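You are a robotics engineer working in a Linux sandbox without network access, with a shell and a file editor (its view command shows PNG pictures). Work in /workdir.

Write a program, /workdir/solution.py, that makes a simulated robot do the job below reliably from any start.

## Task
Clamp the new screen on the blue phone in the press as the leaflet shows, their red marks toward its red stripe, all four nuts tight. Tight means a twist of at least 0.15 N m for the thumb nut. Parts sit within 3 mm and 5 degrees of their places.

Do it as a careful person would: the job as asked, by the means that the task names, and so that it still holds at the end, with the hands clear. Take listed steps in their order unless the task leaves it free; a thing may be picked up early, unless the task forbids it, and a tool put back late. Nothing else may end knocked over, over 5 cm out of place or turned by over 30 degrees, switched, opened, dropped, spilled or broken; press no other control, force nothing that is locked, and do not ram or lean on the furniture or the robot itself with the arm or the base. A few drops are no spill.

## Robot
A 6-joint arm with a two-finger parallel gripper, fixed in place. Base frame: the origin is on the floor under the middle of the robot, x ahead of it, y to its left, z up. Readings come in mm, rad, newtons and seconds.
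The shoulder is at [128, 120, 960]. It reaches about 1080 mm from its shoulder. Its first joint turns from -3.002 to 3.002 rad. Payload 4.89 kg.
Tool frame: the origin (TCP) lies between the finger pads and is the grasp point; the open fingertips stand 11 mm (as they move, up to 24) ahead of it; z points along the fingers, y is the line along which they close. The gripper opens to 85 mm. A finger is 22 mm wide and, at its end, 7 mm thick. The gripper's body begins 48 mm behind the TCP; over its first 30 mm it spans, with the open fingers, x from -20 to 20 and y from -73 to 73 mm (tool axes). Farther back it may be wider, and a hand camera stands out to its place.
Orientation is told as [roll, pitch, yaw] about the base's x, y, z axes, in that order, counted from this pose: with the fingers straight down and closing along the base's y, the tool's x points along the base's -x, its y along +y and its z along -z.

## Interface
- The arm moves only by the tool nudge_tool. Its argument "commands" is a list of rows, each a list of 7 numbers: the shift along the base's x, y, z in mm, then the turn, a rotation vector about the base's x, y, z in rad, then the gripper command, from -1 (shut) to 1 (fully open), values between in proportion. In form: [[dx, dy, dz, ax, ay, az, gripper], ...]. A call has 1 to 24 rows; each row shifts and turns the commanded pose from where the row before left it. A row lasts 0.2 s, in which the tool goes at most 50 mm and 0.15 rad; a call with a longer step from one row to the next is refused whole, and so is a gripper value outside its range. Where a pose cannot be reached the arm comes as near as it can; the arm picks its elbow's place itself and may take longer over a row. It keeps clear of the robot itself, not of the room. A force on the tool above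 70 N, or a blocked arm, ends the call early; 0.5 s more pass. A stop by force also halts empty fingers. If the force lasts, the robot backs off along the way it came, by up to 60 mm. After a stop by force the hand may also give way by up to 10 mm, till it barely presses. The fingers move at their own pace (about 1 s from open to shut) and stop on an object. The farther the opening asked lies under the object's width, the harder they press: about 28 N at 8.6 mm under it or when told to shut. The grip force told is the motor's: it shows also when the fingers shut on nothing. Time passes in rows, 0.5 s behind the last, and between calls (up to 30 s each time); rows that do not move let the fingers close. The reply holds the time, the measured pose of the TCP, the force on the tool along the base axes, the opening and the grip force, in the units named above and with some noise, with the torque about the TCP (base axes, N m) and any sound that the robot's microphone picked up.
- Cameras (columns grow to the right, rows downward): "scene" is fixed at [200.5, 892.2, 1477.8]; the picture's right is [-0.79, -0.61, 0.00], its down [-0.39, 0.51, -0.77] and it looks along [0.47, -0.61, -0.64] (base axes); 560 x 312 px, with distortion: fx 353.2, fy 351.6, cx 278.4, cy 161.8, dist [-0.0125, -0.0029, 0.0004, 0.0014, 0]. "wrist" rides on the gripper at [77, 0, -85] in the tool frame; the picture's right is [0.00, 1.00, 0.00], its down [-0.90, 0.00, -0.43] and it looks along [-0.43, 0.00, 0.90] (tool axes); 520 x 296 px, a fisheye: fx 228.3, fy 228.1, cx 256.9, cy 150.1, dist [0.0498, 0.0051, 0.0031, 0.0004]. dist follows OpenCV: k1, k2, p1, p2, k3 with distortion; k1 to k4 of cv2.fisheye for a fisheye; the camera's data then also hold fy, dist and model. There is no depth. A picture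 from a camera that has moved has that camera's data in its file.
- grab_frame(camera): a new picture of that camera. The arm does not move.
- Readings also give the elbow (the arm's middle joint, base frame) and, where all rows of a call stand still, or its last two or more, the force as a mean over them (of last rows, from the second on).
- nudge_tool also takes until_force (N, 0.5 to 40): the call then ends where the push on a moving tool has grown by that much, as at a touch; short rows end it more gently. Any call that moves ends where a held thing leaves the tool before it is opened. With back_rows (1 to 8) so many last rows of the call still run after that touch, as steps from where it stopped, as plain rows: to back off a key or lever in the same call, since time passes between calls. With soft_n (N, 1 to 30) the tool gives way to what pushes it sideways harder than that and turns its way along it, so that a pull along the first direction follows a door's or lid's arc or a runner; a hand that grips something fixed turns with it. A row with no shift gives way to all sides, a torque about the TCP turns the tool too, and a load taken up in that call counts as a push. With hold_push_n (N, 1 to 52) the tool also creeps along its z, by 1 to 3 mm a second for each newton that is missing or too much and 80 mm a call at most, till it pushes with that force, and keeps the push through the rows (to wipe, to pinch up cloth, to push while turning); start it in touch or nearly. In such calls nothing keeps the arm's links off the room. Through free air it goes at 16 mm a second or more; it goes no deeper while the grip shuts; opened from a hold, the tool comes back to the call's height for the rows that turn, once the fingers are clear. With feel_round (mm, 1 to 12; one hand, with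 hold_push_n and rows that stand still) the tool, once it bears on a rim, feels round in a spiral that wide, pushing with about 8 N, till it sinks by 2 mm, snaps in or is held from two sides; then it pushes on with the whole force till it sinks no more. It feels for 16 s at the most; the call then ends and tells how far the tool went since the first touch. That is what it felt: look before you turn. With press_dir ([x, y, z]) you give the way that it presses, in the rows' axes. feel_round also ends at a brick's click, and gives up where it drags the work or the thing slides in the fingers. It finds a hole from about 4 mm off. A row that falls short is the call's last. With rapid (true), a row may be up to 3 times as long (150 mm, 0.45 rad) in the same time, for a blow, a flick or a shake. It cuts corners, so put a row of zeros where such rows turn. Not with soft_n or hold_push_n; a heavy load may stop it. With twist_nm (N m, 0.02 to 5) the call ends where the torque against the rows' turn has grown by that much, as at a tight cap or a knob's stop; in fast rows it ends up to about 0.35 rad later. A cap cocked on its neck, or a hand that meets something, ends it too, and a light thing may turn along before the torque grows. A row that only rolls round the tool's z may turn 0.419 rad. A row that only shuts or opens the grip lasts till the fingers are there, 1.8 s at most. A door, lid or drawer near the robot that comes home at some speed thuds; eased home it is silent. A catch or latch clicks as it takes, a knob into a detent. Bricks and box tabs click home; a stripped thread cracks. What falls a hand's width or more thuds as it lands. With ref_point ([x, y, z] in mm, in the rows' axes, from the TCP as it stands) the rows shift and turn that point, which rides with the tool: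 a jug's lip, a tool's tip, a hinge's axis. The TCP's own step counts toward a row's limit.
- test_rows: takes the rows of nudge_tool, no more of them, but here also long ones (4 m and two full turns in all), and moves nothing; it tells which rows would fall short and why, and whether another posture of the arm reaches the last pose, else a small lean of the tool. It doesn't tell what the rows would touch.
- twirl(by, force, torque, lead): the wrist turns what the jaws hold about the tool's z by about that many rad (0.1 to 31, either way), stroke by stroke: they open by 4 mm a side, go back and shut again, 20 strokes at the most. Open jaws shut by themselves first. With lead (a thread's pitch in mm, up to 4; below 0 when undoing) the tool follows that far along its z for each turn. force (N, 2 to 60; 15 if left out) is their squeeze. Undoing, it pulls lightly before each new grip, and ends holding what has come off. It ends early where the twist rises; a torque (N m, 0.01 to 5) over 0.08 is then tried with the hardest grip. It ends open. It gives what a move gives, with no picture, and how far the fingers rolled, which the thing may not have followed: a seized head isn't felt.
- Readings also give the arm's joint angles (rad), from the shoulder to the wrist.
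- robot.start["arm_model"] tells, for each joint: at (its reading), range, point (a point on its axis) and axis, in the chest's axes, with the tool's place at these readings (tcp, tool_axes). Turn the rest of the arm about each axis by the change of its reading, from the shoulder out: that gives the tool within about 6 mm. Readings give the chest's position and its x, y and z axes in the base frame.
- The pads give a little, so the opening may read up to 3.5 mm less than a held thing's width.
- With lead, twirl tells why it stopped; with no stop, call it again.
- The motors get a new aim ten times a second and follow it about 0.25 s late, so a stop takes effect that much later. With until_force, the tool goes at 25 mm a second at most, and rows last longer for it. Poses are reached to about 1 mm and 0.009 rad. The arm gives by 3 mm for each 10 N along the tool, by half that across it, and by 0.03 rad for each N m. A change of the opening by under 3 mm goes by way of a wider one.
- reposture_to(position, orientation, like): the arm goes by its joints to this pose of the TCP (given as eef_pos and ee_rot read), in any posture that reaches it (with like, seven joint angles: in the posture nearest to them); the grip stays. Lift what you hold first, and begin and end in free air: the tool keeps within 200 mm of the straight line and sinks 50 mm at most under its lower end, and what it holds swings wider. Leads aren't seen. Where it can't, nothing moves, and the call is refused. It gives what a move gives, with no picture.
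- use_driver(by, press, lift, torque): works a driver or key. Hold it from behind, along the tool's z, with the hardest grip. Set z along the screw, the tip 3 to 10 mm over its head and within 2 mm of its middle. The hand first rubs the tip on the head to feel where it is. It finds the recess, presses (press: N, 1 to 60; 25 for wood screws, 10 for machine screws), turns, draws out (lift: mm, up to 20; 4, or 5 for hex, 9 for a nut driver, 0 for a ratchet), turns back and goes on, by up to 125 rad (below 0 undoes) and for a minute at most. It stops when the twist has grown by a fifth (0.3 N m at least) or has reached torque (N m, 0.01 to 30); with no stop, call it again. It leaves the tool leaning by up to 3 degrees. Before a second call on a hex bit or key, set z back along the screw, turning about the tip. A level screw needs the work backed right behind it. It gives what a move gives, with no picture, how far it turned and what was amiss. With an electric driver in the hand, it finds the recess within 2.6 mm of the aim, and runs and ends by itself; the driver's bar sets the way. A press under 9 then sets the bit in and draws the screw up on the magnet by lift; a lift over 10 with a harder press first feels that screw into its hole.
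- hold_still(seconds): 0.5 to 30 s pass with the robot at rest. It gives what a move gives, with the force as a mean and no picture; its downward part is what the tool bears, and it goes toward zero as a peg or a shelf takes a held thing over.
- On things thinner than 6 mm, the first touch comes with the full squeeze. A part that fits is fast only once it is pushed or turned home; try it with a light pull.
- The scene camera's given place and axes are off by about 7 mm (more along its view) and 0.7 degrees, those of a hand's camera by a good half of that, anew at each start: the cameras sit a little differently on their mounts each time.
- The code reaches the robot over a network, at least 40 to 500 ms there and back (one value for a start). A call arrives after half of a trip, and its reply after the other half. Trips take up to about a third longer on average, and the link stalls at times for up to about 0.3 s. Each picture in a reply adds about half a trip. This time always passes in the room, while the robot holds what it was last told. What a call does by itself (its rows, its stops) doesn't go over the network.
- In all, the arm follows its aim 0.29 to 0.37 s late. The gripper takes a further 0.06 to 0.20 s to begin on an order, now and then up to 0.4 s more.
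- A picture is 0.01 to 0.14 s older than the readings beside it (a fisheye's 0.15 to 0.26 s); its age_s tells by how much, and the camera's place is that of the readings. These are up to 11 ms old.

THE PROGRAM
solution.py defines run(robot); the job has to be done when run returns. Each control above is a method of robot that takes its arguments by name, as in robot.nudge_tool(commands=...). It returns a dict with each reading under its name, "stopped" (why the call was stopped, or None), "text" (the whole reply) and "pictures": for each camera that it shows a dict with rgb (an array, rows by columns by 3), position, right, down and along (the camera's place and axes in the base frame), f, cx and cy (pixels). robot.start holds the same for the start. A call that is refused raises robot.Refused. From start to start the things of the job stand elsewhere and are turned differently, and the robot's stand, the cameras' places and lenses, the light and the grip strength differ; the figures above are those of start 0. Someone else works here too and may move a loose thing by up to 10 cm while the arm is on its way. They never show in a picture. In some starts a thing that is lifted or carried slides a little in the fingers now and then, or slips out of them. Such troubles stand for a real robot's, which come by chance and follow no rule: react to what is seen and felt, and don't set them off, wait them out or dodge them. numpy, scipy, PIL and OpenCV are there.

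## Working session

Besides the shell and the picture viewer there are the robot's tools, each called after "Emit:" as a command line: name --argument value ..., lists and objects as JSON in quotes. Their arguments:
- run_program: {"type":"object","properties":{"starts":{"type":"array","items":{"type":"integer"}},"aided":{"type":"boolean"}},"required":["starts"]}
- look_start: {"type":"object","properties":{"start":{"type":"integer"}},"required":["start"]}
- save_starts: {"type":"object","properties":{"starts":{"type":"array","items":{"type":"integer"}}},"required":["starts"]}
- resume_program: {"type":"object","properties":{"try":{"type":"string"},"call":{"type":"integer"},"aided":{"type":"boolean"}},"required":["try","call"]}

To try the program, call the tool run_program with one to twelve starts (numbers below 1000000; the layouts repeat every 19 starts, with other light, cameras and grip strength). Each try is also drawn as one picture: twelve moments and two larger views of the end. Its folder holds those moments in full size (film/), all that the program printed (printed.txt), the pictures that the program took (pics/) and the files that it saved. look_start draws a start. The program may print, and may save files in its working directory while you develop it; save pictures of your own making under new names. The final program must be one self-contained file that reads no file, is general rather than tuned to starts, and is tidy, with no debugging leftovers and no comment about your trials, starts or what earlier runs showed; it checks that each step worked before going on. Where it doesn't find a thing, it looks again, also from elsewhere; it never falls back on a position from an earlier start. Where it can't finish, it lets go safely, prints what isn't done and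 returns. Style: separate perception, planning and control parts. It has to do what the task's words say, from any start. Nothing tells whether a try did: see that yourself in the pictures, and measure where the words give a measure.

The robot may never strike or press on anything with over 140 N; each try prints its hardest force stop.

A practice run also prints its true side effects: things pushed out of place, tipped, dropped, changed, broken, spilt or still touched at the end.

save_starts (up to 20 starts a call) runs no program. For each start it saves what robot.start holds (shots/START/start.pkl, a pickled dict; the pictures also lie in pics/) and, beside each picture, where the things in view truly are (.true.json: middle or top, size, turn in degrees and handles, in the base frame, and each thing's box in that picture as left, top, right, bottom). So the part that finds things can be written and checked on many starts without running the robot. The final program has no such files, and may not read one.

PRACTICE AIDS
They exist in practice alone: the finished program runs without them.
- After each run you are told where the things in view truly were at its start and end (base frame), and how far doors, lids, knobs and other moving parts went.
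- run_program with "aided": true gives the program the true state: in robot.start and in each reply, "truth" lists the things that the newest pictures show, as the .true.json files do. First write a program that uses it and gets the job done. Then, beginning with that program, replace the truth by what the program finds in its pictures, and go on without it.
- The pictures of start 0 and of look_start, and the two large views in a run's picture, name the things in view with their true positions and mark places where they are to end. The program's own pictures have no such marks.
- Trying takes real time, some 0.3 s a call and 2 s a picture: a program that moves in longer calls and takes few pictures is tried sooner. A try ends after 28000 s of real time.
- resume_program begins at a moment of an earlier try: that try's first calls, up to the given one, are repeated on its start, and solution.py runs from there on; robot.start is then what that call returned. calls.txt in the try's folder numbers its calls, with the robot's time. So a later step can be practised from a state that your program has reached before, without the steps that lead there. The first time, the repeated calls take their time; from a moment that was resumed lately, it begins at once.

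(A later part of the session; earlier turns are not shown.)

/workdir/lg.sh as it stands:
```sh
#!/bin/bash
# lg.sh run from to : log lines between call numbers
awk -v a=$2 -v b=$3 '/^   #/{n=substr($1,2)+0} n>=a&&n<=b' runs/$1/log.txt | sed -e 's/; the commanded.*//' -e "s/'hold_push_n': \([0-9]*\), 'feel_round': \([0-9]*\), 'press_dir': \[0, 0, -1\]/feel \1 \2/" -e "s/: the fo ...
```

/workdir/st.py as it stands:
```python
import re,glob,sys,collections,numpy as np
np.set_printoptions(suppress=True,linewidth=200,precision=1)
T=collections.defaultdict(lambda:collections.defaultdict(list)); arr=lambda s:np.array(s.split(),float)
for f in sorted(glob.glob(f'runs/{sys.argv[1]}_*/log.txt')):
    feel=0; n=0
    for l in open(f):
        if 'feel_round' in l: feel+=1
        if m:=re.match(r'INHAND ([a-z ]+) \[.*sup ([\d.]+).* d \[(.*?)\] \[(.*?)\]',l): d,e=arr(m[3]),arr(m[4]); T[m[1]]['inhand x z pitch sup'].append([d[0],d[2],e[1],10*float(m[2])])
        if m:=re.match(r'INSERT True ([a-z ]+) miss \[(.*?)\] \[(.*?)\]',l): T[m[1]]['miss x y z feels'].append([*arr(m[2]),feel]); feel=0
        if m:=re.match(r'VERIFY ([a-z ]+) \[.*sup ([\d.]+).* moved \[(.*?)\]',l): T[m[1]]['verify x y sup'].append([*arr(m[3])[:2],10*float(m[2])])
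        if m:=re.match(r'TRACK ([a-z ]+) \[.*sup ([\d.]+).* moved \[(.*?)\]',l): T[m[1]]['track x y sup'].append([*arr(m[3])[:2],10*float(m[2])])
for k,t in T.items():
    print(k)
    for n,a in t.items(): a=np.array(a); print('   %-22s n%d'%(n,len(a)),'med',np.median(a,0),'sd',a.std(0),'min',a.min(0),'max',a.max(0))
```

Emit:
run_program --starts '[85,86,87,88,89,90,91,92,93,94,95,96]'

```text
start 85: the program ran to its end; ended at 1490 s after 634 calls; force stops 0; side effects: none; picture: runs/020_start85/film.png
truly, at the start (base frame, mm): blue phone middle [659.0, 542.0, 756.0], turned -97.0 degrees; new screen middle [670.0, 634.0, 753.0], turned -97.0 degrees; yellow rubber pad middle [812.0, 524.0, 754.0], turned -97.0 degrees; pressure plate middle [823.0, 615.0, 756.0], turned -97.0 degrees; clamp bar middle [834.0, 257.0, 744.0], turned -86.0 degrees; clamp bar middle [882.0, 244.0, 744.0], turned -89.0 degrees; corner stop middle [693.0, 258.0, 749.0], turned 5.0 degrees; nylon washer middle [759.0, 272.0, 754.0], turned -83.0 degrees; corner stop middle [597.0, 198.0, 749.0], turned -69.0 degrees; nylon washer middle [765.0, 226.0, 754.0], turned -83.0 degrees; corner stop middle [854.0, 141.0, 749.0], turned 165.0 degrees; nylon washer middle [770.0, 181.0, 754.0], turned -83.0 degrees; corner stop middle [633.0, 252.0, 749.0], turned -149.0 degrees; nylon washer middle [775.0, 135.0, 754.0], turned -83.0 degrees; thumb nut middle [679.0, 120.0, 748.0], turned -116.0 degrees; thumb nut middle [677.0, 319.0, 748.0], turned 63.0 degrees
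truly, at the end (base frame, mm): blue phone middle [767.0, 404.0, 755.0], turned -90.0 degrees; yellow rubber pad middle [768.0, 405.0, 764.0], turned -90.0 degrees; pressure plate middle [768.0, 405.0, 771.0], turned -90.0 degrees; clamp bar middle [798.0, 405.0, 779.0], turned -90.0 degrees; clamp bar middle [739.0, 405.0, 779.0], turned -90.0 degrees; corner stop middle [701.0, 374.0, 761.0], turned 0.0 degrees; corner stop middle [701.0, 436.0, 761.0], turned -90.0 degrees; corner stop middle [835.0, 374.0, 761.0], turned 91.0 degrees; corner stop middle [835.0, 436.0, 761.0], turned -180.0 degrees; thumb nut middle [798.0, 453.0, 796.0], turned -130.0 degrees; thumb nut middle [738.0, 453.0, 796.0], turned -51.0 degrees; thumb nut middle [798.0, 357.0, 796.0], turned -87.0 degrees; thumb nut middle [738.0, 357.0, 796.0], turned 99.0 degrees; press parts mat middle [741.0, 579.0, 746.0], turned -97.0 degrees; washer mat middle [767.0, 203.0, 746.0], turned -83.0 degrees; screen press leaflet middle [982.0, 405.0, 885.0], turned -90.0 degrees
#634 The screen is clamped and all four nuts are tight.

start 86: the program ran to its end; ended at 1581 s after 635 calls; force stops 0; side effects: none; picture: runs/020_start86/film.png
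truly, at the start (base frame, mm): blue phone middle [611.0, 451.0, 756.0], turned -91.0 degrees; new screen middle [612.0, 543.0, 753.0], turned -91.0 degrees; yellow rubber pad middle [765.0, 449.0, 754.0], turned -91.0 degrees; pressure plate middle [766.0, 541.0, 756.0], turned -91.0 degrees; clamp bar middle [779.0, 83.0, 744.0], turned -81.0 degrees; clamp bar middle [833.0, 128.0, 744.0], turned -83.0 degrees; corner stop middle [646.0, 179.0, 749.0], turned 155.0 degrees; nylon washer middle [709.0, 201.0, 754.0], turned -84.0 degrees; corner stop middle [579.0, 91.0, 749.0], turned -110.0 degrees; nylon washer middle [714.0, 155.0, 754.0], turned -84.0 degrees; corner stop middle [652.0, 49.0, 749.0], turned -94.0 degrees; nylon washer middle [719.0, 109.0, 754.0], turned -84.0 degrees; corner stop middle [776.0, 226.0, 749.0], turned 20.0 degrees; nylon washer middle [724.0, 63.0, 754.0], turned -84.0 degrees; thumb nut middle [582.0, 329.0, 748.0], turned -30.0 degrees; thumb nut middle [641.0, 102.0, 748.0], turned 37.0 degrees
truly, at the end (base frame, mm): blue phone middle [718.0, 304.0, 755.0], turned -90.0 degrees; yellow rubber pad middle [718.0, 305.0, 764.0], turned -90.0 degrees; pressure plate middle [718.0, 305.0, 771.0], turned -90.0 degrees; clamp bar middle [689.0, 306.0, 779.0], turned -90.0 degrees; clamp bar middle [748.0, 305.0, 779.0], turned -90.0 degrees; corner stop middle [785.0, 335.0, 761.0], turned -179.0 degrees; corner stop middle [651.0, 274.0, 761.0], turned 0.0 degrees; corner stop middle [651.0, 335.0, 761.0], turned -92.0 degrees; corner stop middle [785.0, 274.0, 761.0], turned 90.0 degrees; thumb nut middle [748.0, 353.0, 796.0], turned -85.0 degrees; thumb nut middle [748.0, 257.0, 796.0], turned 27.0 degrees; thumb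 nut middle [688.0, 257.0, 796.0], turned -94.0 degrees; thumb nut middle [688.0, 353.0, 795.0], turned 72.0 degrees; press parts mat middle [688.0, 496.0, 746.0], turned -91.0 degrees; washer mat middle [716.0, 132.0, 746.0], turned -84.0 degrees; screen press leaflet middle [932.0, 305.0, 885.0], turned -90.0 degrees
#635 The screen is clamped and all four nuts are tight.

start 87: the program ran to its end; ended at 1441 s after 651 calls; force stops 0; side effects: none; picture: runs/020_start87/film.png
truly, at the start (base frame, mm): blue phone middle [658.0, 454.0, 756.0], turned -89.0 degrees; new screen middle [656.0, 546.0, 753.0], turned -89.0 degrees; yellow rubber pad middle [812.0, 457.0, 754.0], turned -89.0 degrees; pressure plate middle [810.0, 549.0, 756.0], turned -89.0 degrees; clamp bar middle [827.0, 79.0, 744.0], turned -98.0 degrees; clamp bar middle [880.0, 125.0, 744.0], turned -94.0 degrees; corner stop middle [646.0, 257.0, 749.0], turned 28.0 degrees; corner stop middle [687.0, 84.0, 749.0], turned -171.0 degrees; nylon washer middle [768.0, 139.0, 754.0], turned -88.0 degrees; corner stop middle [676.0, 139.0, 749.0], turned -120.0 degrees; nylon washer middle [769.0, 93.0, 754.0], turned -88.0 degrees; corner stop middle [620.0, 105.0, 749.0], turned 143.0 degrees; nylon washer middle [771.0, 47.0, 754.0], turned -88.0 degrees; thumb nut middle [829.0, 192.0, 748.0], turned -103.0 degrees; thumb nut middle [626.0, 347.0, 748.0], turned -121.0 degrees; thumb nut middle [626.0, 202.0, 748.0], turned -22.0 degrees
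truly, at the end (base frame, mm): blue phone middle [769.0, 304.0, 755.0], turned -90.0 degrees; yellow rubber pad middle [768.0, 305.0, 764.0], turned -90.0 degrees; pressure plate middle [768.0, 304.0, 771.0], turned -90.0 degrees; clamp bar middle [738.0, 305.0, 779.0], turned 90.0 degrees; clamp bar middle [798.0, 304.0, 779.0], turned 90.0 degrees; corner stop middle [702.0, 274.0, 761.0], turned -3.0 degrees; corner stop middle [835.0, 335.0, 761.0], turned -178.0 degrees; corner stop middle [701.0, 336.0, 761.0], turned -91.0 degrees; corner stop middle [835.0, 274.0, 761.0], turned 90.0 degrees; thumb nut middle [738.0, 353.0, 796.0], turned -102.0 degrees; thumb nut middle [798.0, 353.0, 796.0], turned -123.0 degrees; thumb nut middle [798.0, 257.0, 796.0], turned -34.0 degrees; thumb nut middle [738.0, 257.0, 796.0], turned -69.0 degrees; press parts mat middle [734.0, 501.0, 746.0], turned -89.0 degrees; washer mat middle [769.0, 116.0, 746.0], turned -88.0 degrees; screen press leaflet middle [982.0, 305.0, 885.0], turned -90.0 degrees
#651 The screen is clamped and all four nuts are tight.

start 88: the program ran to its end; ended at 1639 s after 682 calls; force stops 0; side effects: none; picture: runs/020_start88/film.png
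truly, at the start (base frame, mm): blue phone middle [625.0, 436.0, 756.0], turned -88.0 degrees; new screen middle [622.0, 528.0, 753.0], turned -88.0 degrees; yellow rubber pad middle [779.0, 440.0, 754.0], turned -88.0 degrees; pressure plate middle [776.0, 532.0, 756.0], turned -88.0 degrees; clamp bar middle [777.0, 128.0, 744.0], turned -90.0 degrees; clamp bar middle [876.0, 40.0, 744.0], turned 173.0 degrees; corner stop middle [627.0, 164.0, 749.0], turned -70.0 degrees; nylon washer middle [714.0, 197.0, 754.0], turned -90.0 degrees; corner stop middle [560.0, 301.0, 749.0], turned 86.0 degrees; nylon washer middle [714.0, 151.0, 754.0], turned -90.0 degrees; corner stop middle [589.0, 230.0, 749.0], turned 20.0 degrees; nylon washer middle [715.0, 105.0, 754.0], turned -90.0 degrees; corner stop middle [560.0, 137.0, 749.0], turned 121.0 degrees; nylon washer middle [715.0, 59.0, 754.0], turned -90.0 degrees; thumb nut middle [654.0, 81.0, 748.0], turned -60.0 degrees; thumb nut middle [833.0, 341.0, 748.0], turned -59.0 degrees
truly, at the end (base frame, mm): blue phone middle [719.0, 305.0, 755.0], turned -90.0 degrees; new screen middle [719.0, 305.0, 761.0], turned -90.0 degrees; pressure plate middle [717.0, 305.0, 771.0], turned -90.0 degrees; clamp bar middle [748.0, 305.0, 779.0], turned 90.0 degrees; clamp bar middle [688.0, 304.0, 779.0], turned -90.0 degrees; corner stop middle [651.0, 335.0, 762.0], turned -92.0 degrees; corner stop middle [785.0, 274.0, 761.0], turned 89.0 degrees; corner stop middle [651.0, 274.0, 761.0], turned 0.0 degrees; corner stop middle [785.0, 336.0, 761.0], turned -179.0 degrees; thumb nut middle [748.0, 353.0, 795.0], turned -94.0 degrees; thumb nut middle [688.0, 353.0, 795.0], turned -90.0 degrees; thumb nut middle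 [688.0, 257.0, 796.0], turned 102.0 degrees; thumb nut middle [748.0, 257.0, 796.0], turned 160.0 degrees; press parts mat middle [701.0, 484.0, 746.0], turned -88.0 degrees; washer mat middle [714.0, 128.0, 746.0], turned -90.0 degrees; screen press leaflet middle [932.0, 305.0, 885.0], turned -90.0 degrees
#133 the corner stop isn't where it was
#682 The screen is clamped and all four nuts are tight.

start 89: the program ran to its end; ended at 2026 s after 742 calls; force stops 0; side effects: none; picture: runs/020_start89/film.png
truly, at the start (base frame, mm): blue phone middle [662.0, 428.0, 756.0], turned -86.0 degrees; new screen middle [656.0, 520.0, 753.0], turned -86.0 degrees; yellow rubber pad middle [816.0, 438.0, 754.0], turned -86.0 degrees; pressure plate middle [809.0, 530.0, 756.0], turned -86.0 degrees; clamp bar middle [828.0, 152.0, 744.0], turned -87.0 degrees; clamp bar middle [884.0, 151.0, 744.0], turned -88.0 degrees; corner stop middle [696.0, 197.0, 749.0], turned -103.0 degrees; nylon washer middle [776.0, 203.0, 754.0], turned -89.0 degrees; corner stop middle [713.0, 114.0, 749.0], turned -90.0 degrees; nylon washer middle [777.0, 157.0, 754.0], turned -89.0 degrees; corner stop middle [649.0, 271.0, 749.0], turned -22.0 degrees; nylon washer middle [778.0, 111.0, 754.0], turned -89.0 degrees; corner stop middle [653.0, 97.0, 749.0], turned 12.0 degrees; nylon washer middle [778.0, 65.0, 754.0], turned -89.0 degrees; thumb nut middle [612.0, 197.0, 748.0], turned -107.0 degrees; thumb nut middle [944.0, 57.0, 748.0], turned 168.0 degrees
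truly, at the end (base frame, mm): blue phone middle [768.0, 305.0, 755.0], turned -90.0 degrees; yellow rubber pad middle [768.0, 305.0, 764.0], turned -90.0 degrees; pressure plate middle [768.0, 305.0, 771.0], turned -90.0 degrees; clamp bar middle [738.0, 306.0, 779.0], turned -90.0 degrees; clamp bar middle [798.0, 306.0, 779.0], turned -90.0 degrees; corner stop middle [834.0, 336.0, 761.0], turned 179.0 degrees; corner stop middle [701.0, 336.0, 761.0], turned -90.0 degrees; corner stop middle [701.0, 275.0, 761.0], turned 0.0 degrees; corner stop middle [834.0, 274.0, 761.0], turned 90.0 degrees; thumb nut middle [738.0, 353.0, 796.0], turned -113.0 degrees; thumb nut middle [738.0, 257.0, 796.0], turned 125.0 degrees; thumb nut middle [798.0, 353.0, 796.0], turned -88.0 degrees; thumb nut middle [798.0, 257.0, 796.0], turned 41.0 degrees; press parts mat middle [736.0, 479.0, 746.0], turned -86.0 degrees; washer mat middle [777.0, 134.0, 746.0], turned -89.0 degrees; screen press leaflet middle [982.0, 305.0, 885.0], turned -90.0 degrees
#167 the blue phone isn't in the fingers
#513 the thumb nut isn't in the fingers
#742 The screen is clamped and all four nuts are tight.

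start 90: the program ran to its end; ended at 1528 s after 638 calls; force stops 0; side effects: none; picture: runs/020_start90/film.png
truly, at the start (base frame, mm): blue phone middle [713.0, 452.0, 756.0], turned -96.0 degrees; new screen middle [722.0, 544.0, 753.0], turned -96.0 degrees; yellow rubber pad middle [866.0, 436.0, 754.0], turned -96.0 degrees; pressure plate middle [876.0, 528.0, 756.0], turned -96.0 degrees; clamp bar middle [884.0, 156.0, 744.0], turned -90.0 degrees; clamp bar middle [934.0, 181.0, 744.0], turned -92.0 degrees; corner stop middle [737.0, 221.0, 749.0], turned -22.0 degrees; nylon washer middle [828.0, 180.0, 754.0], turned -88.0 degrees; corner stop middle [691.0, 152.0, 749.0], turned -109.0 degrees; nylon washer middle [829.0, 134.0, 754.0], turned -88.0 degrees; corner stop middle [930.0, 294.0, 749.0], turned 147.0 degrees; nylon washer middle [831.0, 88.0, 754.0], turned -88.0 degrees; corner stop middle [665.0, 293.0, 749.0], turned 147.0 degrees; nylon washer middle [832.0, 42.0, 754.0], turned -88.0 degrees; thumb nut middle [925.0, 14.0, 748.0], turned -150.0 degrees; thumb nut middle [668.0, 237.0, 748.0], turned 101.0 degrees
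truly, at the end (base frame, mm): blue phone middle [819.0, 305.0, 755.0], turned -90.0 degrees; new screen middle [818.0, 305.0, 761.0], turned -90.0 degrees; yellow rubber pad middle [817.0, 305.0, 764.0], turned -90.0 degrees; pressure plate middle [819.0, 305.0, 771.0], turned -90.0 degrees; clamp bar middle [789.0, 305.0, 779.0], turned -90.0 degrees; clamp bar middle [848.0, 306.0, 779.0], turned 90.0 degrees; corner stop middle [751.0, 336.0, 761.0], turned -91.0 degrees; corner stop middle [751.0, 274.0, 761.0], turned 0.0 degrees; corner stop middle [885.0, 336.0, 761.0], turned -179.0 degrees; corner stop middle [885.0, 275.0, 761.0], turned 88.0 degrees; thumb nut middle [848.0, 257.0, 796.0], turned 180.0 degrees; thumb nut middle [788.0, 353.0, 796.0], turned 99.0 degrees; thumb nut middle [788.0, 257.0, 796.0], turned -115.0 degrees; thumb nut middle [848.0, 353.0, 796.0], turned 131.0 degrees; press parts mat middle [794.0, 490.0, 746.0], turned -96.0 degrees; washer mat middle [830.0, 111.0, 746.0], turned -88.0 degrees
#638 The screen is clamped and all four nuts are tight.

start 91: the program ran to its end; ended at 1718 s after 706 calls; force stops 0; side effects: none; picture: runs/020_start91/film.png
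truly, at the start (base frame, mm): blue phone middle [554.0, 557.0, 756.0], turned -92.0 degrees; new screen middle [557.0, 649.0, 753.0], turned -92.0 degrees; yellow rubber pad middle [708.0, 553.0, 754.0], turned -92.0 degrees; pressure plate middle [711.0, 645.0, 756.0], turned -92.0 degrees; clamp bar middle [738.0, 231.0, 744.0], turned -94.0 degrees; clamp bar middle [782.0, 235.0, 744.0], turned -91.0 degrees; corner stop middle [520.0, 247.0, 749.0], turned -118.0 degrees; nylon washer middle [677.0, 286.0, 754.0], turned -93.0 degrees; corner stop middle [614.0, 308.0, 749.0], turned 17.0 degrees; nylon washer middle [675.0, 240.0, 754.0], turned -93.0 degrees; corner stop middle [843.0, 142.0, 749.0], turned 162.0 degrees; nylon washer middle [672.0, 195.0, 754.0], turned -93.0 degrees; corner stop middle [519.0, 362.0, 749.0], turned 163.0 degrees; nylon washer middle [670.0, 149.0, 754.0], turned -93.0 degrees; thumb nut middle [767.0, 114.0, 748.0], turned 64.0 degrees; thumb nut middle [553.0, 184.0, 748.0], turned -32.0 degrees
truly, at the end (base frame, mm): blue phone middle [667.0, 405.0, 755.0], turned -90.0 degrees; pressure plate middle [667.0, 405.0, 771.0], turned -90.0 degrees; clamp bar middle [638.0, 405.0, 779.0], turned 90.0 degrees; clamp bar middle [698.0, 405.0, 779.0], turned 89.0 degrees; corner stop middle [601.0, 435.0, 761.0], turned -92.0 degrees; corner stop middle [735.0, 374.0, 761.0], turned 91.0 degrees; corner stop middle [601.0, 374.0, 762.0], turned 0.0 degrees; corner stop middle [735.0, 435.0, 761.0], turned 180.0 degrees; thumb nut middle [638.0, 453.0, 796.0], turned 64.0 degrees; thumb nut middle [638.0, 357.0, 796.0], turned -54.0 degrees; thumb nut middle [698.0, 357.0, 796.0], turned -104.0 degrees; thumb nut middle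 [698.0, 453.0, 796.0], turned 67.0 degrees; press parts mat middle [632.0, 601.0, 746.0], turned -92.0 degrees; washer mat middle [673.0, 218.0, 746.0], turned -93.0 degrees; screen press leaflet middle [882.0, 405.0, 885.0], turned -90.0 degrees; fresh battery middle [693.0, 750.0, 754.0], turned -90.0 degrees
#279 the pressure plate doesn't show clearly in its seat
#706 The screen is clamped and all four nuts are tight.

start 92: the program ran to its end; ended at 2218 s after 928 calls; force stops 0; side effects: none; picture: runs/020_start92/film.png
truly, at the start (base frame, mm): blue phone middle [675.0, 491.0, 756.0], turned -90.0 degrees; new screen middle [676.0, 583.0, 753.0], turned -90.0 degrees; yellow rubber pad middle [829.0, 491.0, 754.0], turned -90.0 degrees; pressure plate middle [830.0, 583.0, 756.0], turned -90.0 degrees; clamp bar middle [828.0, 191.0, 744.0], turned -85.0 degrees; clamp bar middle [878.0, 243.0, 744.0], turned -96.0 degrees; corner stop middle [694.0, 76.0, 749.0], turned 26.0 degrees; nylon washer middle [772.0, 249.0, 754.0], turned -88.0 degrees; corner stop middle [715.0, 227.0, 749.0], turned 88.0 degrees; nylon washer middle [774.0, 203.0, 754.0], turned -88.0 degrees; corner stop middle [668.0, 125.0, 749.0], turned -76.0 degrees; nylon washer middle [776.0, 157.0, 754.0], turned -88.0 degrees; corner stop middle [642.0, 61.0, 749.0], turned 83.0 degrees; nylon washer middle [778.0, 111.0, 754.0], turned -88.0 degrees; thumb nut middle [594.0, 65.0, 748.0], turned -31.0 degrees; thumb nut middle [613.0, 169.0, 748.0], turned 5.0 degrees
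truly, at the end (base frame, mm): blue phone middle [768.0, 356.0, 755.0], turned -90.0 degrees; yellow rubber pad middle [767.0, 355.0, 764.0], turned -90.0 degrees; pressure plate middle [768.0, 355.0, 771.0], turned -89.0 degrees; clamp bar middle [738.0, 355.0, 779.0], turned -91.0 degrees; clamp bar middle [798.0, 355.0, 779.0], turned 90.0 degrees; corner stop middle [701.0, 324.0, 761.0], turned 0.0 degrees; corner stop middle [835.0, 386.0, 761.0], turned 179.0 degrees; corner stop middle [701.0, 386.0, 761.0], turned -90.0 degrees; corner stop middle [835.0, 324.0, 761.0], turned 89.0 degrees; thumb nut middle [798.0, 403.0, 796.0], turned -57.0 degrees; thumb nut middle [738.0, 307.0, 796.0], turned -20.0 degrees; thumb nut middle [798.0, 307.0, 796.0], turned -141.0 degrees; thumb nut middle [738.0, 403.0, 796.0], turned 64.0 degrees; press parts mat middle [752.0, 537.0, 746.0], turned -90.0 degrees; washer mat middle [775.0, 180.0, 746.0], turned -88.0 degrees; screen press leaflet middle [982.0, 355.0, 885.0], turned -90.0 degrees
#254 the clamp bar isn't in the fingers
#297 the clamp bar isn't where it was
#340 no clamp bar can be taken
#388 the clamp bar isn't where it was
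#440 the fingers came down on something
#757 the thumb nut isn't in the fingers
#928 The screen is clamped and all four nuts are tight.

start 93: the program ran to its end; ended at 2363 s after 897 calls; force stops 0; side effects: none; picture: runs/020_start93/film.png
truly, at the start (base frame, mm): blue phone middle [659.0, 400.0, 756.0], turned -88.0 degrees; new screen middle [656.0, 492.0, 753.0], turned -88.0 degrees; yellow rubber pad middle [813.0, 405.0, 754.0], turned -88.0 degrees; pressure plate middle [810.0, 497.0, 756.0], turned -88.0 degrees; clamp bar middle [830.0, 69.0, 744.0], turned -85.0 degrees; clamp bar middle [875.0, 85.0, 744.0], turned -90.0 degrees; corner stop middle [652.0, 193.0, 749.0], turned -154.0 degrees; nylon washer middle [756.0, 168.0, 754.0], turned -86.0 degrees; corner stop middle [621.0, 310.0, 749.0], turned -146.0 degrees; nylon washer middle [760.0, 122.0, 754.0], turned -86.0 degrees; corner stop middle [977.0, -9.0, 749.0], turned -17.0 degrees; nylon washer middle [763.0, 76.0, 754.0], turned -86.0 degrees; corner stop middle [654.0, 143.0, 749.0], turned -178.0 degrees; nylon washer middle [766.0, 30.0, 754.0], turned -86.0 degrees; thumb nut middle [704.0, 171.0, 748.0], turned -55.0 degrees; thumb nut middle [664.0, 86.0, 748.0], turned 124.0 degrees
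truly, at the end (base frame, mm): blue phone middle [769.0, 255.0, 755.0], turned -90.0 degrees; pressure plate middle [767.0, 255.0, 771.0], turned -90.0 degrees; clamp bar middle [737.0, 255.0, 779.0], turned -90.0 degrees; clamp bar middle [797.0, 255.0, 779.0], turned 90.0 degrees; corner stop middle [835.0, 285.0, 761.0], turned -178.0 degrees; corner stop middle [701.0, 224.0, 762.0], turned 0.0 degrees; corner stop middle [701.0, 285.0, 761.0], turned -91.0 degrees; corner stop middle [835.0, 224.0, 761.0], turned 90.0 degrees; thumb nut middle [798.0, 303.0, 795.0], turned 11.0 degrees; thumb nut middle [738.0, 207.0, 796.0], turned 83.0 degrees; thumb nut middle [738.0, 303.0, 795.0], turned -70.0 degrees; press parts mat middle [735.0, 448.0, 746.0], turned -88.0 degrees; washer mat middle [761.0, 98.0, 746.0], turned -86.0 degrees; screen press leaflet middle [979.0, 254.0, 885.0], turned -91.0 degrees; fresh battery middle [793.0, 600.0, 754.0], turned -90.0 degrees; battery mat middle [793.0, 600.0, 746.0], turned -90.0 degrees
#198 the blue phone isn't in the fingers
#264 a stray blue phone has been set down
#650 the thumb nut isn't in the fingers
#897 The screen is clamped and all four nuts are tight.

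start 94: the program ran to its end; ended at 1629 s after 632 calls; force stops 0; side effects: none; picture: runs/020_start94/film.png
truly, at the start (base frame, mm): blue phone middle [711.0, 485.0, 756.0], turned -93.0 degrees; new screen middle [715.0, 577.0, 753.0], turned -93.0 degrees; yellow rubber pad middle [865.0, 478.0, 754.0], turned -93.0 degrees; pressure plate middle [869.0, 570.0, 756.0], turned -93.0 degrees; clamp bar middle [895.0, 207.0, 744.0], turned -91.0 degrees; clamp bar middle [932.0, 185.0, 744.0], turned -91.0 degrees; corner stop middle [689.0, 152.0, 749.0], turned -148.0 degrees; nylon washer middle [810.0, 245.0, 754.0], turned -84.0 degrees; corner stop middle [956.0, 84.0, 749.0], turned -160.0 degrees; nylon washer middle [814.0, 199.0, 754.0], turned -84.0 degrees; corner stop middle [669.0, 378.0, 749.0], turned 100.0 degrees; nylon washer middle [819.0, 153.0, 754.0], turned -84.0 degrees; corner stop middle [648.0, 204.0, 749.0], turned 66.0 degrees; nylon washer middle [823.0, 108.0, 754.0], turned -84.0 degrees; thumb nut middle [688.0, 328.0, 748.0], turned -4.0 degrees; thumb nut middle [669.0, 78.0, 748.0], turned -150.0 degrees
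truly, at the end (base frame, mm): blue phone middle [818.0, 356.0, 755.0], turned -90.0 degrees; pressure plate middle [817.0, 355.0, 771.0], turned -90.0 degrees; clamp bar middle [788.0, 355.0, 779.0], turned 89.0 degrees; clamp bar middle [848.0, 355.0, 779.0], turned 90.0 degrees; corner stop middle [751.0, 386.0, 761.0], turned -91.0 degrees; corner stop middle [885.0, 386.0, 762.0], turned 179.0 degrees; corner stop middle [885.0, 325.0, 761.0], turned 90.0 degrees; corner stop middle [751.0, 324.0, 761.0], turned 1.0 degrees; thumb nut middle [788.0, 403.0, 796.0], turned -16.0 degrees; thumb nut middle [848.0, 403.0, 796.0], turned -169.0 degrees; thumb nut middle [848.0, 307.0, 796.0], turned 98.0 degrees; thumb nut middle [788.0, 307.0, 796.0], turned 51.0 degrees; press parts mat middle [790.0, 528.0, 746.0], turned -93.0 degrees; washer mat middle [816.0, 176.0, 746.0], turned -84.0 degrees; screen press leaflet middle [1028.0, 356.0, 885.0], turned -90.0 degrees; fresh battery middle [843.0, 700.0, 754.0], turned -90.0 degrees
#632 The screen is clamped and all four nuts are tight.

start 95: the program ran to its end; ended at 1883 s after 724 calls; force stops 0; side effects: none; picture: runs/020_start95/film.png
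truly, at the start (base frame, mm): blue phone middle [630.0, 542.0, 756.0], turned -91.0 degrees; new screen middle [633.0, 634.0, 753.0], turned -91.0 degrees; yellow rubber pad middle [784.0, 538.0, 754.0], turned -91.0 degrees; pressure plate middle [786.0, 630.0, 756.0], turned -91.0 degrees; clamp bar middle [784.0, 217.0, 744.0], turned -97.0 degrees; clamp bar middle [831.0, 245.0, 744.0], turned -93.0 degrees; corner stop middle [571.0, 460.0, 749.0], turned 6.0 degrees; nylon washer middle [723.0, 296.0, 754.0], turned -90.0 degrees; corner stop middle [878.0, 147.0, 749.0], turned 0.0 degrees; nylon washer middle [723.0, 250.0, 754.0], turned -90.0 degrees; corner stop middle [660.0, 221.0, 749.0], turned 105.0 degrees; nylon washer middle [723.0, 204.0, 754.0], turned -90.0 degrees; corner stop middle [600.0, 141.0, 749.0], turned -10.0 degrees; nylon washer middle [723.0, 158.0, 754.0], turned -90.0 degrees; thumb nut middle [603.0, 282.0, 748.0], turned -27.0 degrees; thumb nut middle [595.0, 375.0, 748.0], turned -81.0 degrees
truly, at the end (base frame, mm): blue phone middle [718.0, 405.0, 755.0], turned -90.0 degrees; yellow rubber pad middle [719.0, 405.0, 764.0], turned -90.0 degrees; pressure plate middle [718.0, 406.0, 771.0], turned -90.0 degrees; clamp bar middle [748.0, 405.0, 779.0], turned 90.0 degrees; clamp bar middle [688.0, 406.0, 779.0], turned 90.0 degrees; corner stop middle [785.0, 374.0, 761.0], turned 90.0 degrees; corner stop middle [652.0, 436.0, 761.0], turned -88.0 degrees; corner stop middle [785.0, 436.0, 762.0], turned 179.0 degrees; corner stop middle [652.0, 374.0, 761.0], turned -2.0 degrees; thumb nut middle [748.0, 357.0, 796.0], turned -86.0 degrees; thumb nut middle [688.0, 453.0, 796.0], turned -81.0 degrees; thumb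 nut middle [748.0, 453.0, 796.0], turned 151.0 degrees; thumb nut middle [688.0, 357.0, 796.0], turned -93.0 degrees; press parts mat middle [708.0, 586.0, 746.0], turned -91.0 degrees; washer mat middle [723.0, 227.0, 746.0], turned -90.0 degrees; screen press leaflet middle [932.0, 405.0, 885.0], turned -90.0 degrees
#127 the corner stop isn't in the fingers
#724 The screen is clamped and all four nuts are tight.

start 96: the program ran to its end; ended at 1572 s after 665 calls; force stops 0; side effects: none; picture: runs/020_start96/film.png
truly, at the start (base frame, mm): blue phone middle [684.0, 487.0, 756.0], turned -89.0 degrees; new screen middle [683.0, 579.0, 753.0], turned -89.0 degrees; yellow rubber pad middle [838.0, 488.0, 754.0], turned -89.0 degrees; pressure plate middle [837.0, 580.0, 756.0], turned -89.0 degrees; clamp bar middle [883.0, 94.0, 744.0], turned 1.0 degrees; clamp bar middle [882.0, 185.0, 744.0], turned -91.0 degrees; corner stop middle [604.0, 317.0, 749.0], turned -123.0 degrees; nylon washer middle [764.0, 248.0, 754.0], turned -90.0 degrees; corner stop middle [684.0, 225.0, 749.0], turned 152.0 degrees; nylon washer middle [764.0, 202.0, 754.0], turned -90.0 degrees; corner stop middle [821.0, 143.0, 749.0], turned 3.0 degrees; nylon washer middle [765.0, 156.0, 754.0], turned -90.0 degrees; corner stop middle [681.0, 174.0, 749.0], turned 122.0 degrees; nylon washer middle [765.0, 110.0, 754.0], turned -90.0 degrees; thumb nut middle [697.0, 275.0, 748.0], turned -109.0 degrees; thumb nut middle [621.0, 393.0, 748.0], turned -141.0 degrees
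truly, at the end (base frame, mm): blue phone middle [767.0, 355.0, 755.0], turned -90.0 degrees; yellow rubber pad middle [767.0, 356.0, 764.0], turned -90.0 degrees; pressure plate middle [767.0, 355.0, 771.0], turned -89.0 degrees; clamp bar middle [798.0, 356.0, 779.0], turned 90.0 degrees; clamp bar middle [738.0, 355.0, 779.0], turned -90.0 degrees; corner stop middle [701.0, 386.0, 762.0], turned -91.0 degrees; corner stop middle [835.0, 325.0, 761.0], turned 90.0 degrees; corner stop middle [701.0, 324.0, 761.0], turned 1.0 degrees; corner stop middle [834.0, 386.0, 761.0], turned 177.0 degrees; thumb nut middle [798.0, 307.0, 796.0], turned -33.0 degrees; thumb nut middle [738.0, 307.0, 796.0], turned -154.0 degrees; thumb nut middle [738.0, 403.0, 796.0], turned -81.0 degrees; thumb nut middle [798.0, 403.0, 796.0], turned 149.0 degrees; press parts mat middle [760.0, 534.0, 746.0], turned -89.0 degrees; washer mat middle [764.0, 179.0, 746.0], turned -90.0 degrees; screen press leaflet middle [982.0, 355.0, 885.0], turned -90.0 degrees
#665 The screen is clamped and all four nuts are tight.
```

```bash
cd /workdir; cat o1.txt o2.txt | cut -c1-200; python3 st.py 020 2>&1 | tail -30; cat sm.sh
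```

```text
78 531 washer  110:T0.72/0.66,F0.62/0.58,T0.67/0.63 600:T0.70/0.64,F0.60/0.53 169s
78 595 washer  110:T0.77/0.75 600:F0.74/0.70,T0.73/0.70,F0.66/0.56 144s
78 650 washer  110:F0.65/0.57,F0.70/0.53 600:T0.80/0.77,F0.65/0.57,T0.73/0.69 127s
019_start78 done
84 819 clamp bar  MOUNTED 10->9 6s
84 938 clamp bar  MOUNTED 10->9 6s
84 1081 clamp bar  MOUNTED 10->9 9s
84 1238 washer  MOUNTED 13->12 110:T0.94/0.93 391s
84 1322 washer  MOUNTED 14->11 98s
84 1387 clamp bar  MOUNTED 14->11 112s
84 1451 clamp bar  MOUNTED 14->11 113s
84 1511 washer  MOUNTED 14->11 61s
84 1598 clamp bar  MOUNTED 15->11 35s
019_start84 done
73 527 washer  110:T0.94/0.91,F0.76/0.75 93s
73 994 washer  110:T0.95/0.94,F0.62/0.55 61s
019_start73 done
74 866 thumb nut  110:F0.97/0.95 600:F0.97/0.95 MISSING 249s
74 928 thumb nut  110:F0.96/0.94 600:F0.93/0.90 MISSING 189s
74 988 thumb nut  110:F0.96/0.93 600:F0.96/0.93 MISSING 134s
74 1052 thumb nut  110:F0.96/0.95 600:F0.96/0.94,F0.61/0.59 MISSING 134s
019_start74 done
019_start76 done
019_start82 done
77 1000 washer  110:T0.99/0.98,F0.79/0.63 284s
77 1155 thumb nut  110:F0.92/0.91 600:F0.92/0.91 MISSING 1114s
019_start77 done
019_start79 done
019_start80 done
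019_start81 done
83 811 thumb nut  110:F0.92/0.92,T0.81/0.77 600:F0.92/0.92 MISSING 150s
new screen
   track x y sup          n12 med [0.4 0.2 9.6] sd [0.2 0.1 0.2] min [0.2 0.  9.1] max [0.8 0.4 9.6]
   inhand x z pitch sup   n12 med [ 0.3  0.1 -0.   8.9] sd [0.7 0.4 0.3 0.5] min [-1.1 -0.5 -1.1  7.9] max [1.5 0.8 0.2 9.8]
   miss x y z feels       n12 med [0.3 0.2 3.4 0. ] sd [0.4 0.3 0.7 0. ] min [-0.4 -0.3  2.2  0. ] max [0.9 0.8 4.4 0. ]
   verify x y sup         n12 med [0.  0.1 9.6] sd [0.5 0.5 0.2] min [-0.4 -0.5  8.9] max [1.  0.9 9.9]
rubber pad
   track x y sup          n12 med [ 0.2 -0.5 10. ] sd [0.3 0.2 0. ] min [-0.4 -0.7 10. ] max [ 0.7 -0.1 10. ]
   inhand x z pitch sup   n12 med [ 0.2 -0.5 -0.4 10. ] sd [0.5 0.2 0.2 0.1] min [-0.5 -0.9 -0.5  9.7] max [ 1.4 -0.2  0.2 10. ]
   miss x y z feels       n12 med [-0.1  0.   0.8  0. ] sd [0.5 0.4 0.9 0. ] min [-0.5 -0.6 -0.3  0. ] max [1.  0.9 2.3 0. ]
   verify x y sup         n12 med [0.1 0.  9.9] sd [0.4 0.4 0.2] min [-0.8 -0.8  9.3] max [ 0.8  0.7 10. ]
pressure plate
   track x y sup          n12 med [ 0.3  0.2 10. ] sd [0.2 0.2 0.5] min [-0.   0.   8.8] max [ 0.7  0.6 10. ]
   inhand x z pitch sup   n12 med [ 0.1  0.1 -0.2  8.8] sd [0.8 0.7 0.3 0.7] min [-0.8 -1.8 -0.7  6.8] max [2.1 1.  0.3 9.4]
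   miss x y z feels       n12 med [ 0.2 -0.   0.6  0. ] sd [0.4 0.4 0.6 0. ] min [-0.5 -0.5 -0.7  0. ] max [0.7 0.6 1.5 0. ]
   verify x y sup         n12 med [ 0.1 -0.2  9.6] sd [0.5 0.4 0.6] min [-0.5 -0.7  8.2] max [ 1.3  0.8 10. ]
clamp bar
   track x y sup          n26 med [-0.3  0.2  8.2] sd [0.3 0.4 1.2] min [-0.7 -0.7  6.3] max [0.5 1.  9.8]
   inhand x z pitch sup   n24 med [-0.3  0.4  0.6  8.6] sd [1.  0.6 0.5 0.3] min [-2.  -0.8 -1.1  7.8] max [2.9 1.5 1.3 9. ]
   miss x y z feels       n24 med [-0.1 -0.3  1.6  0. ] sd [0.4 0.4 0.6 0.2] min [-0.7 -1.3  0.1  0. ] max [1.3 0.6 2.5 1. ]
   verify x y sup         n24 med [-0.1 -0.4  7.6] sd [0.4 0.7 0.4] min [-1.1 -1.2  6.8] max [0.5 1.6 8.3]
washer
   track x y sup          n48 med [0.2 0.2 9.2] sd [0.2 0.2 0.4] min [-0.3 -0.3  8.4] max [ 0.6  0.5 10. ]
   inhand x z pitch sup   n48 med [ 0.   0.1 -0.5  9.2] sd [0.8 0.2 1.1 1.1] min [-2.4 -0.8 -2.2  5.8] max [ 2.4  0.4  4.3 10. ]
   miss x y z feels       n48 med [0.1 0.2 2.1 0. ] sd [0.6 0.5 0.7 0.3] min [-0.6 -1.4  0.8  0. ] max [2.5 1.7 3.8 1. ]
   verify x y sup         n48 med [0.1 0.2 8.2] sd [0.4 0.5 0.6] min [-0.8 -1.   6.1] max [1.4 1.  8.9]
thumb nut
   track x y sup          n55 med [0.1 0.2 8.8] sd [0.3 0.2 0.6] min [-0.7 -0.5  7.2] max [0.8 0.7 9.8]
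   inhand x z pitch sup   n48 med [ 0.1 -0.  -0.  10. ] sd [0.6 0.3 0.8 0.2] min [-1.5 -0.5 -2.4  8.6] max [ 1.2  0.8  1.2 10. ]
   miss x y z feels       n48 med [0.2 0.4 4.6 1. ] sd [0.4 0.6 0.7 0. ] min [-0.8 -0.8  1.8  1. ] max [1.2 1.6 5.2 1. ]
   verify x y sup         n48 med [-0.2 -0.4  9. ] sd [0.2 0.2 0.3] min [-0.7 -0.8  8.5] max [0.5 0.4 9.7]
#!/bin/bash
# sm.sh run from to : compact log
./lg.sh $1 $2 $3 330 | grep -v "pic wrist\|^ [a-z ]* \[.*sup " | sed -e "s/{'until_force': \([0-9]\)}/touch\1/" -e 's/ F \[\([^]]*\)\] \[[^]]*\]/ F[\1]/' -e 's/stopped in row//' -e 's/, / /g' -e 's/\[ /[/g' -e 's/nudge/n/' -e 's/-0\. /0 /g' -e 's/ 0\. / 0 /g' | cut -c1-${4:-170}
```

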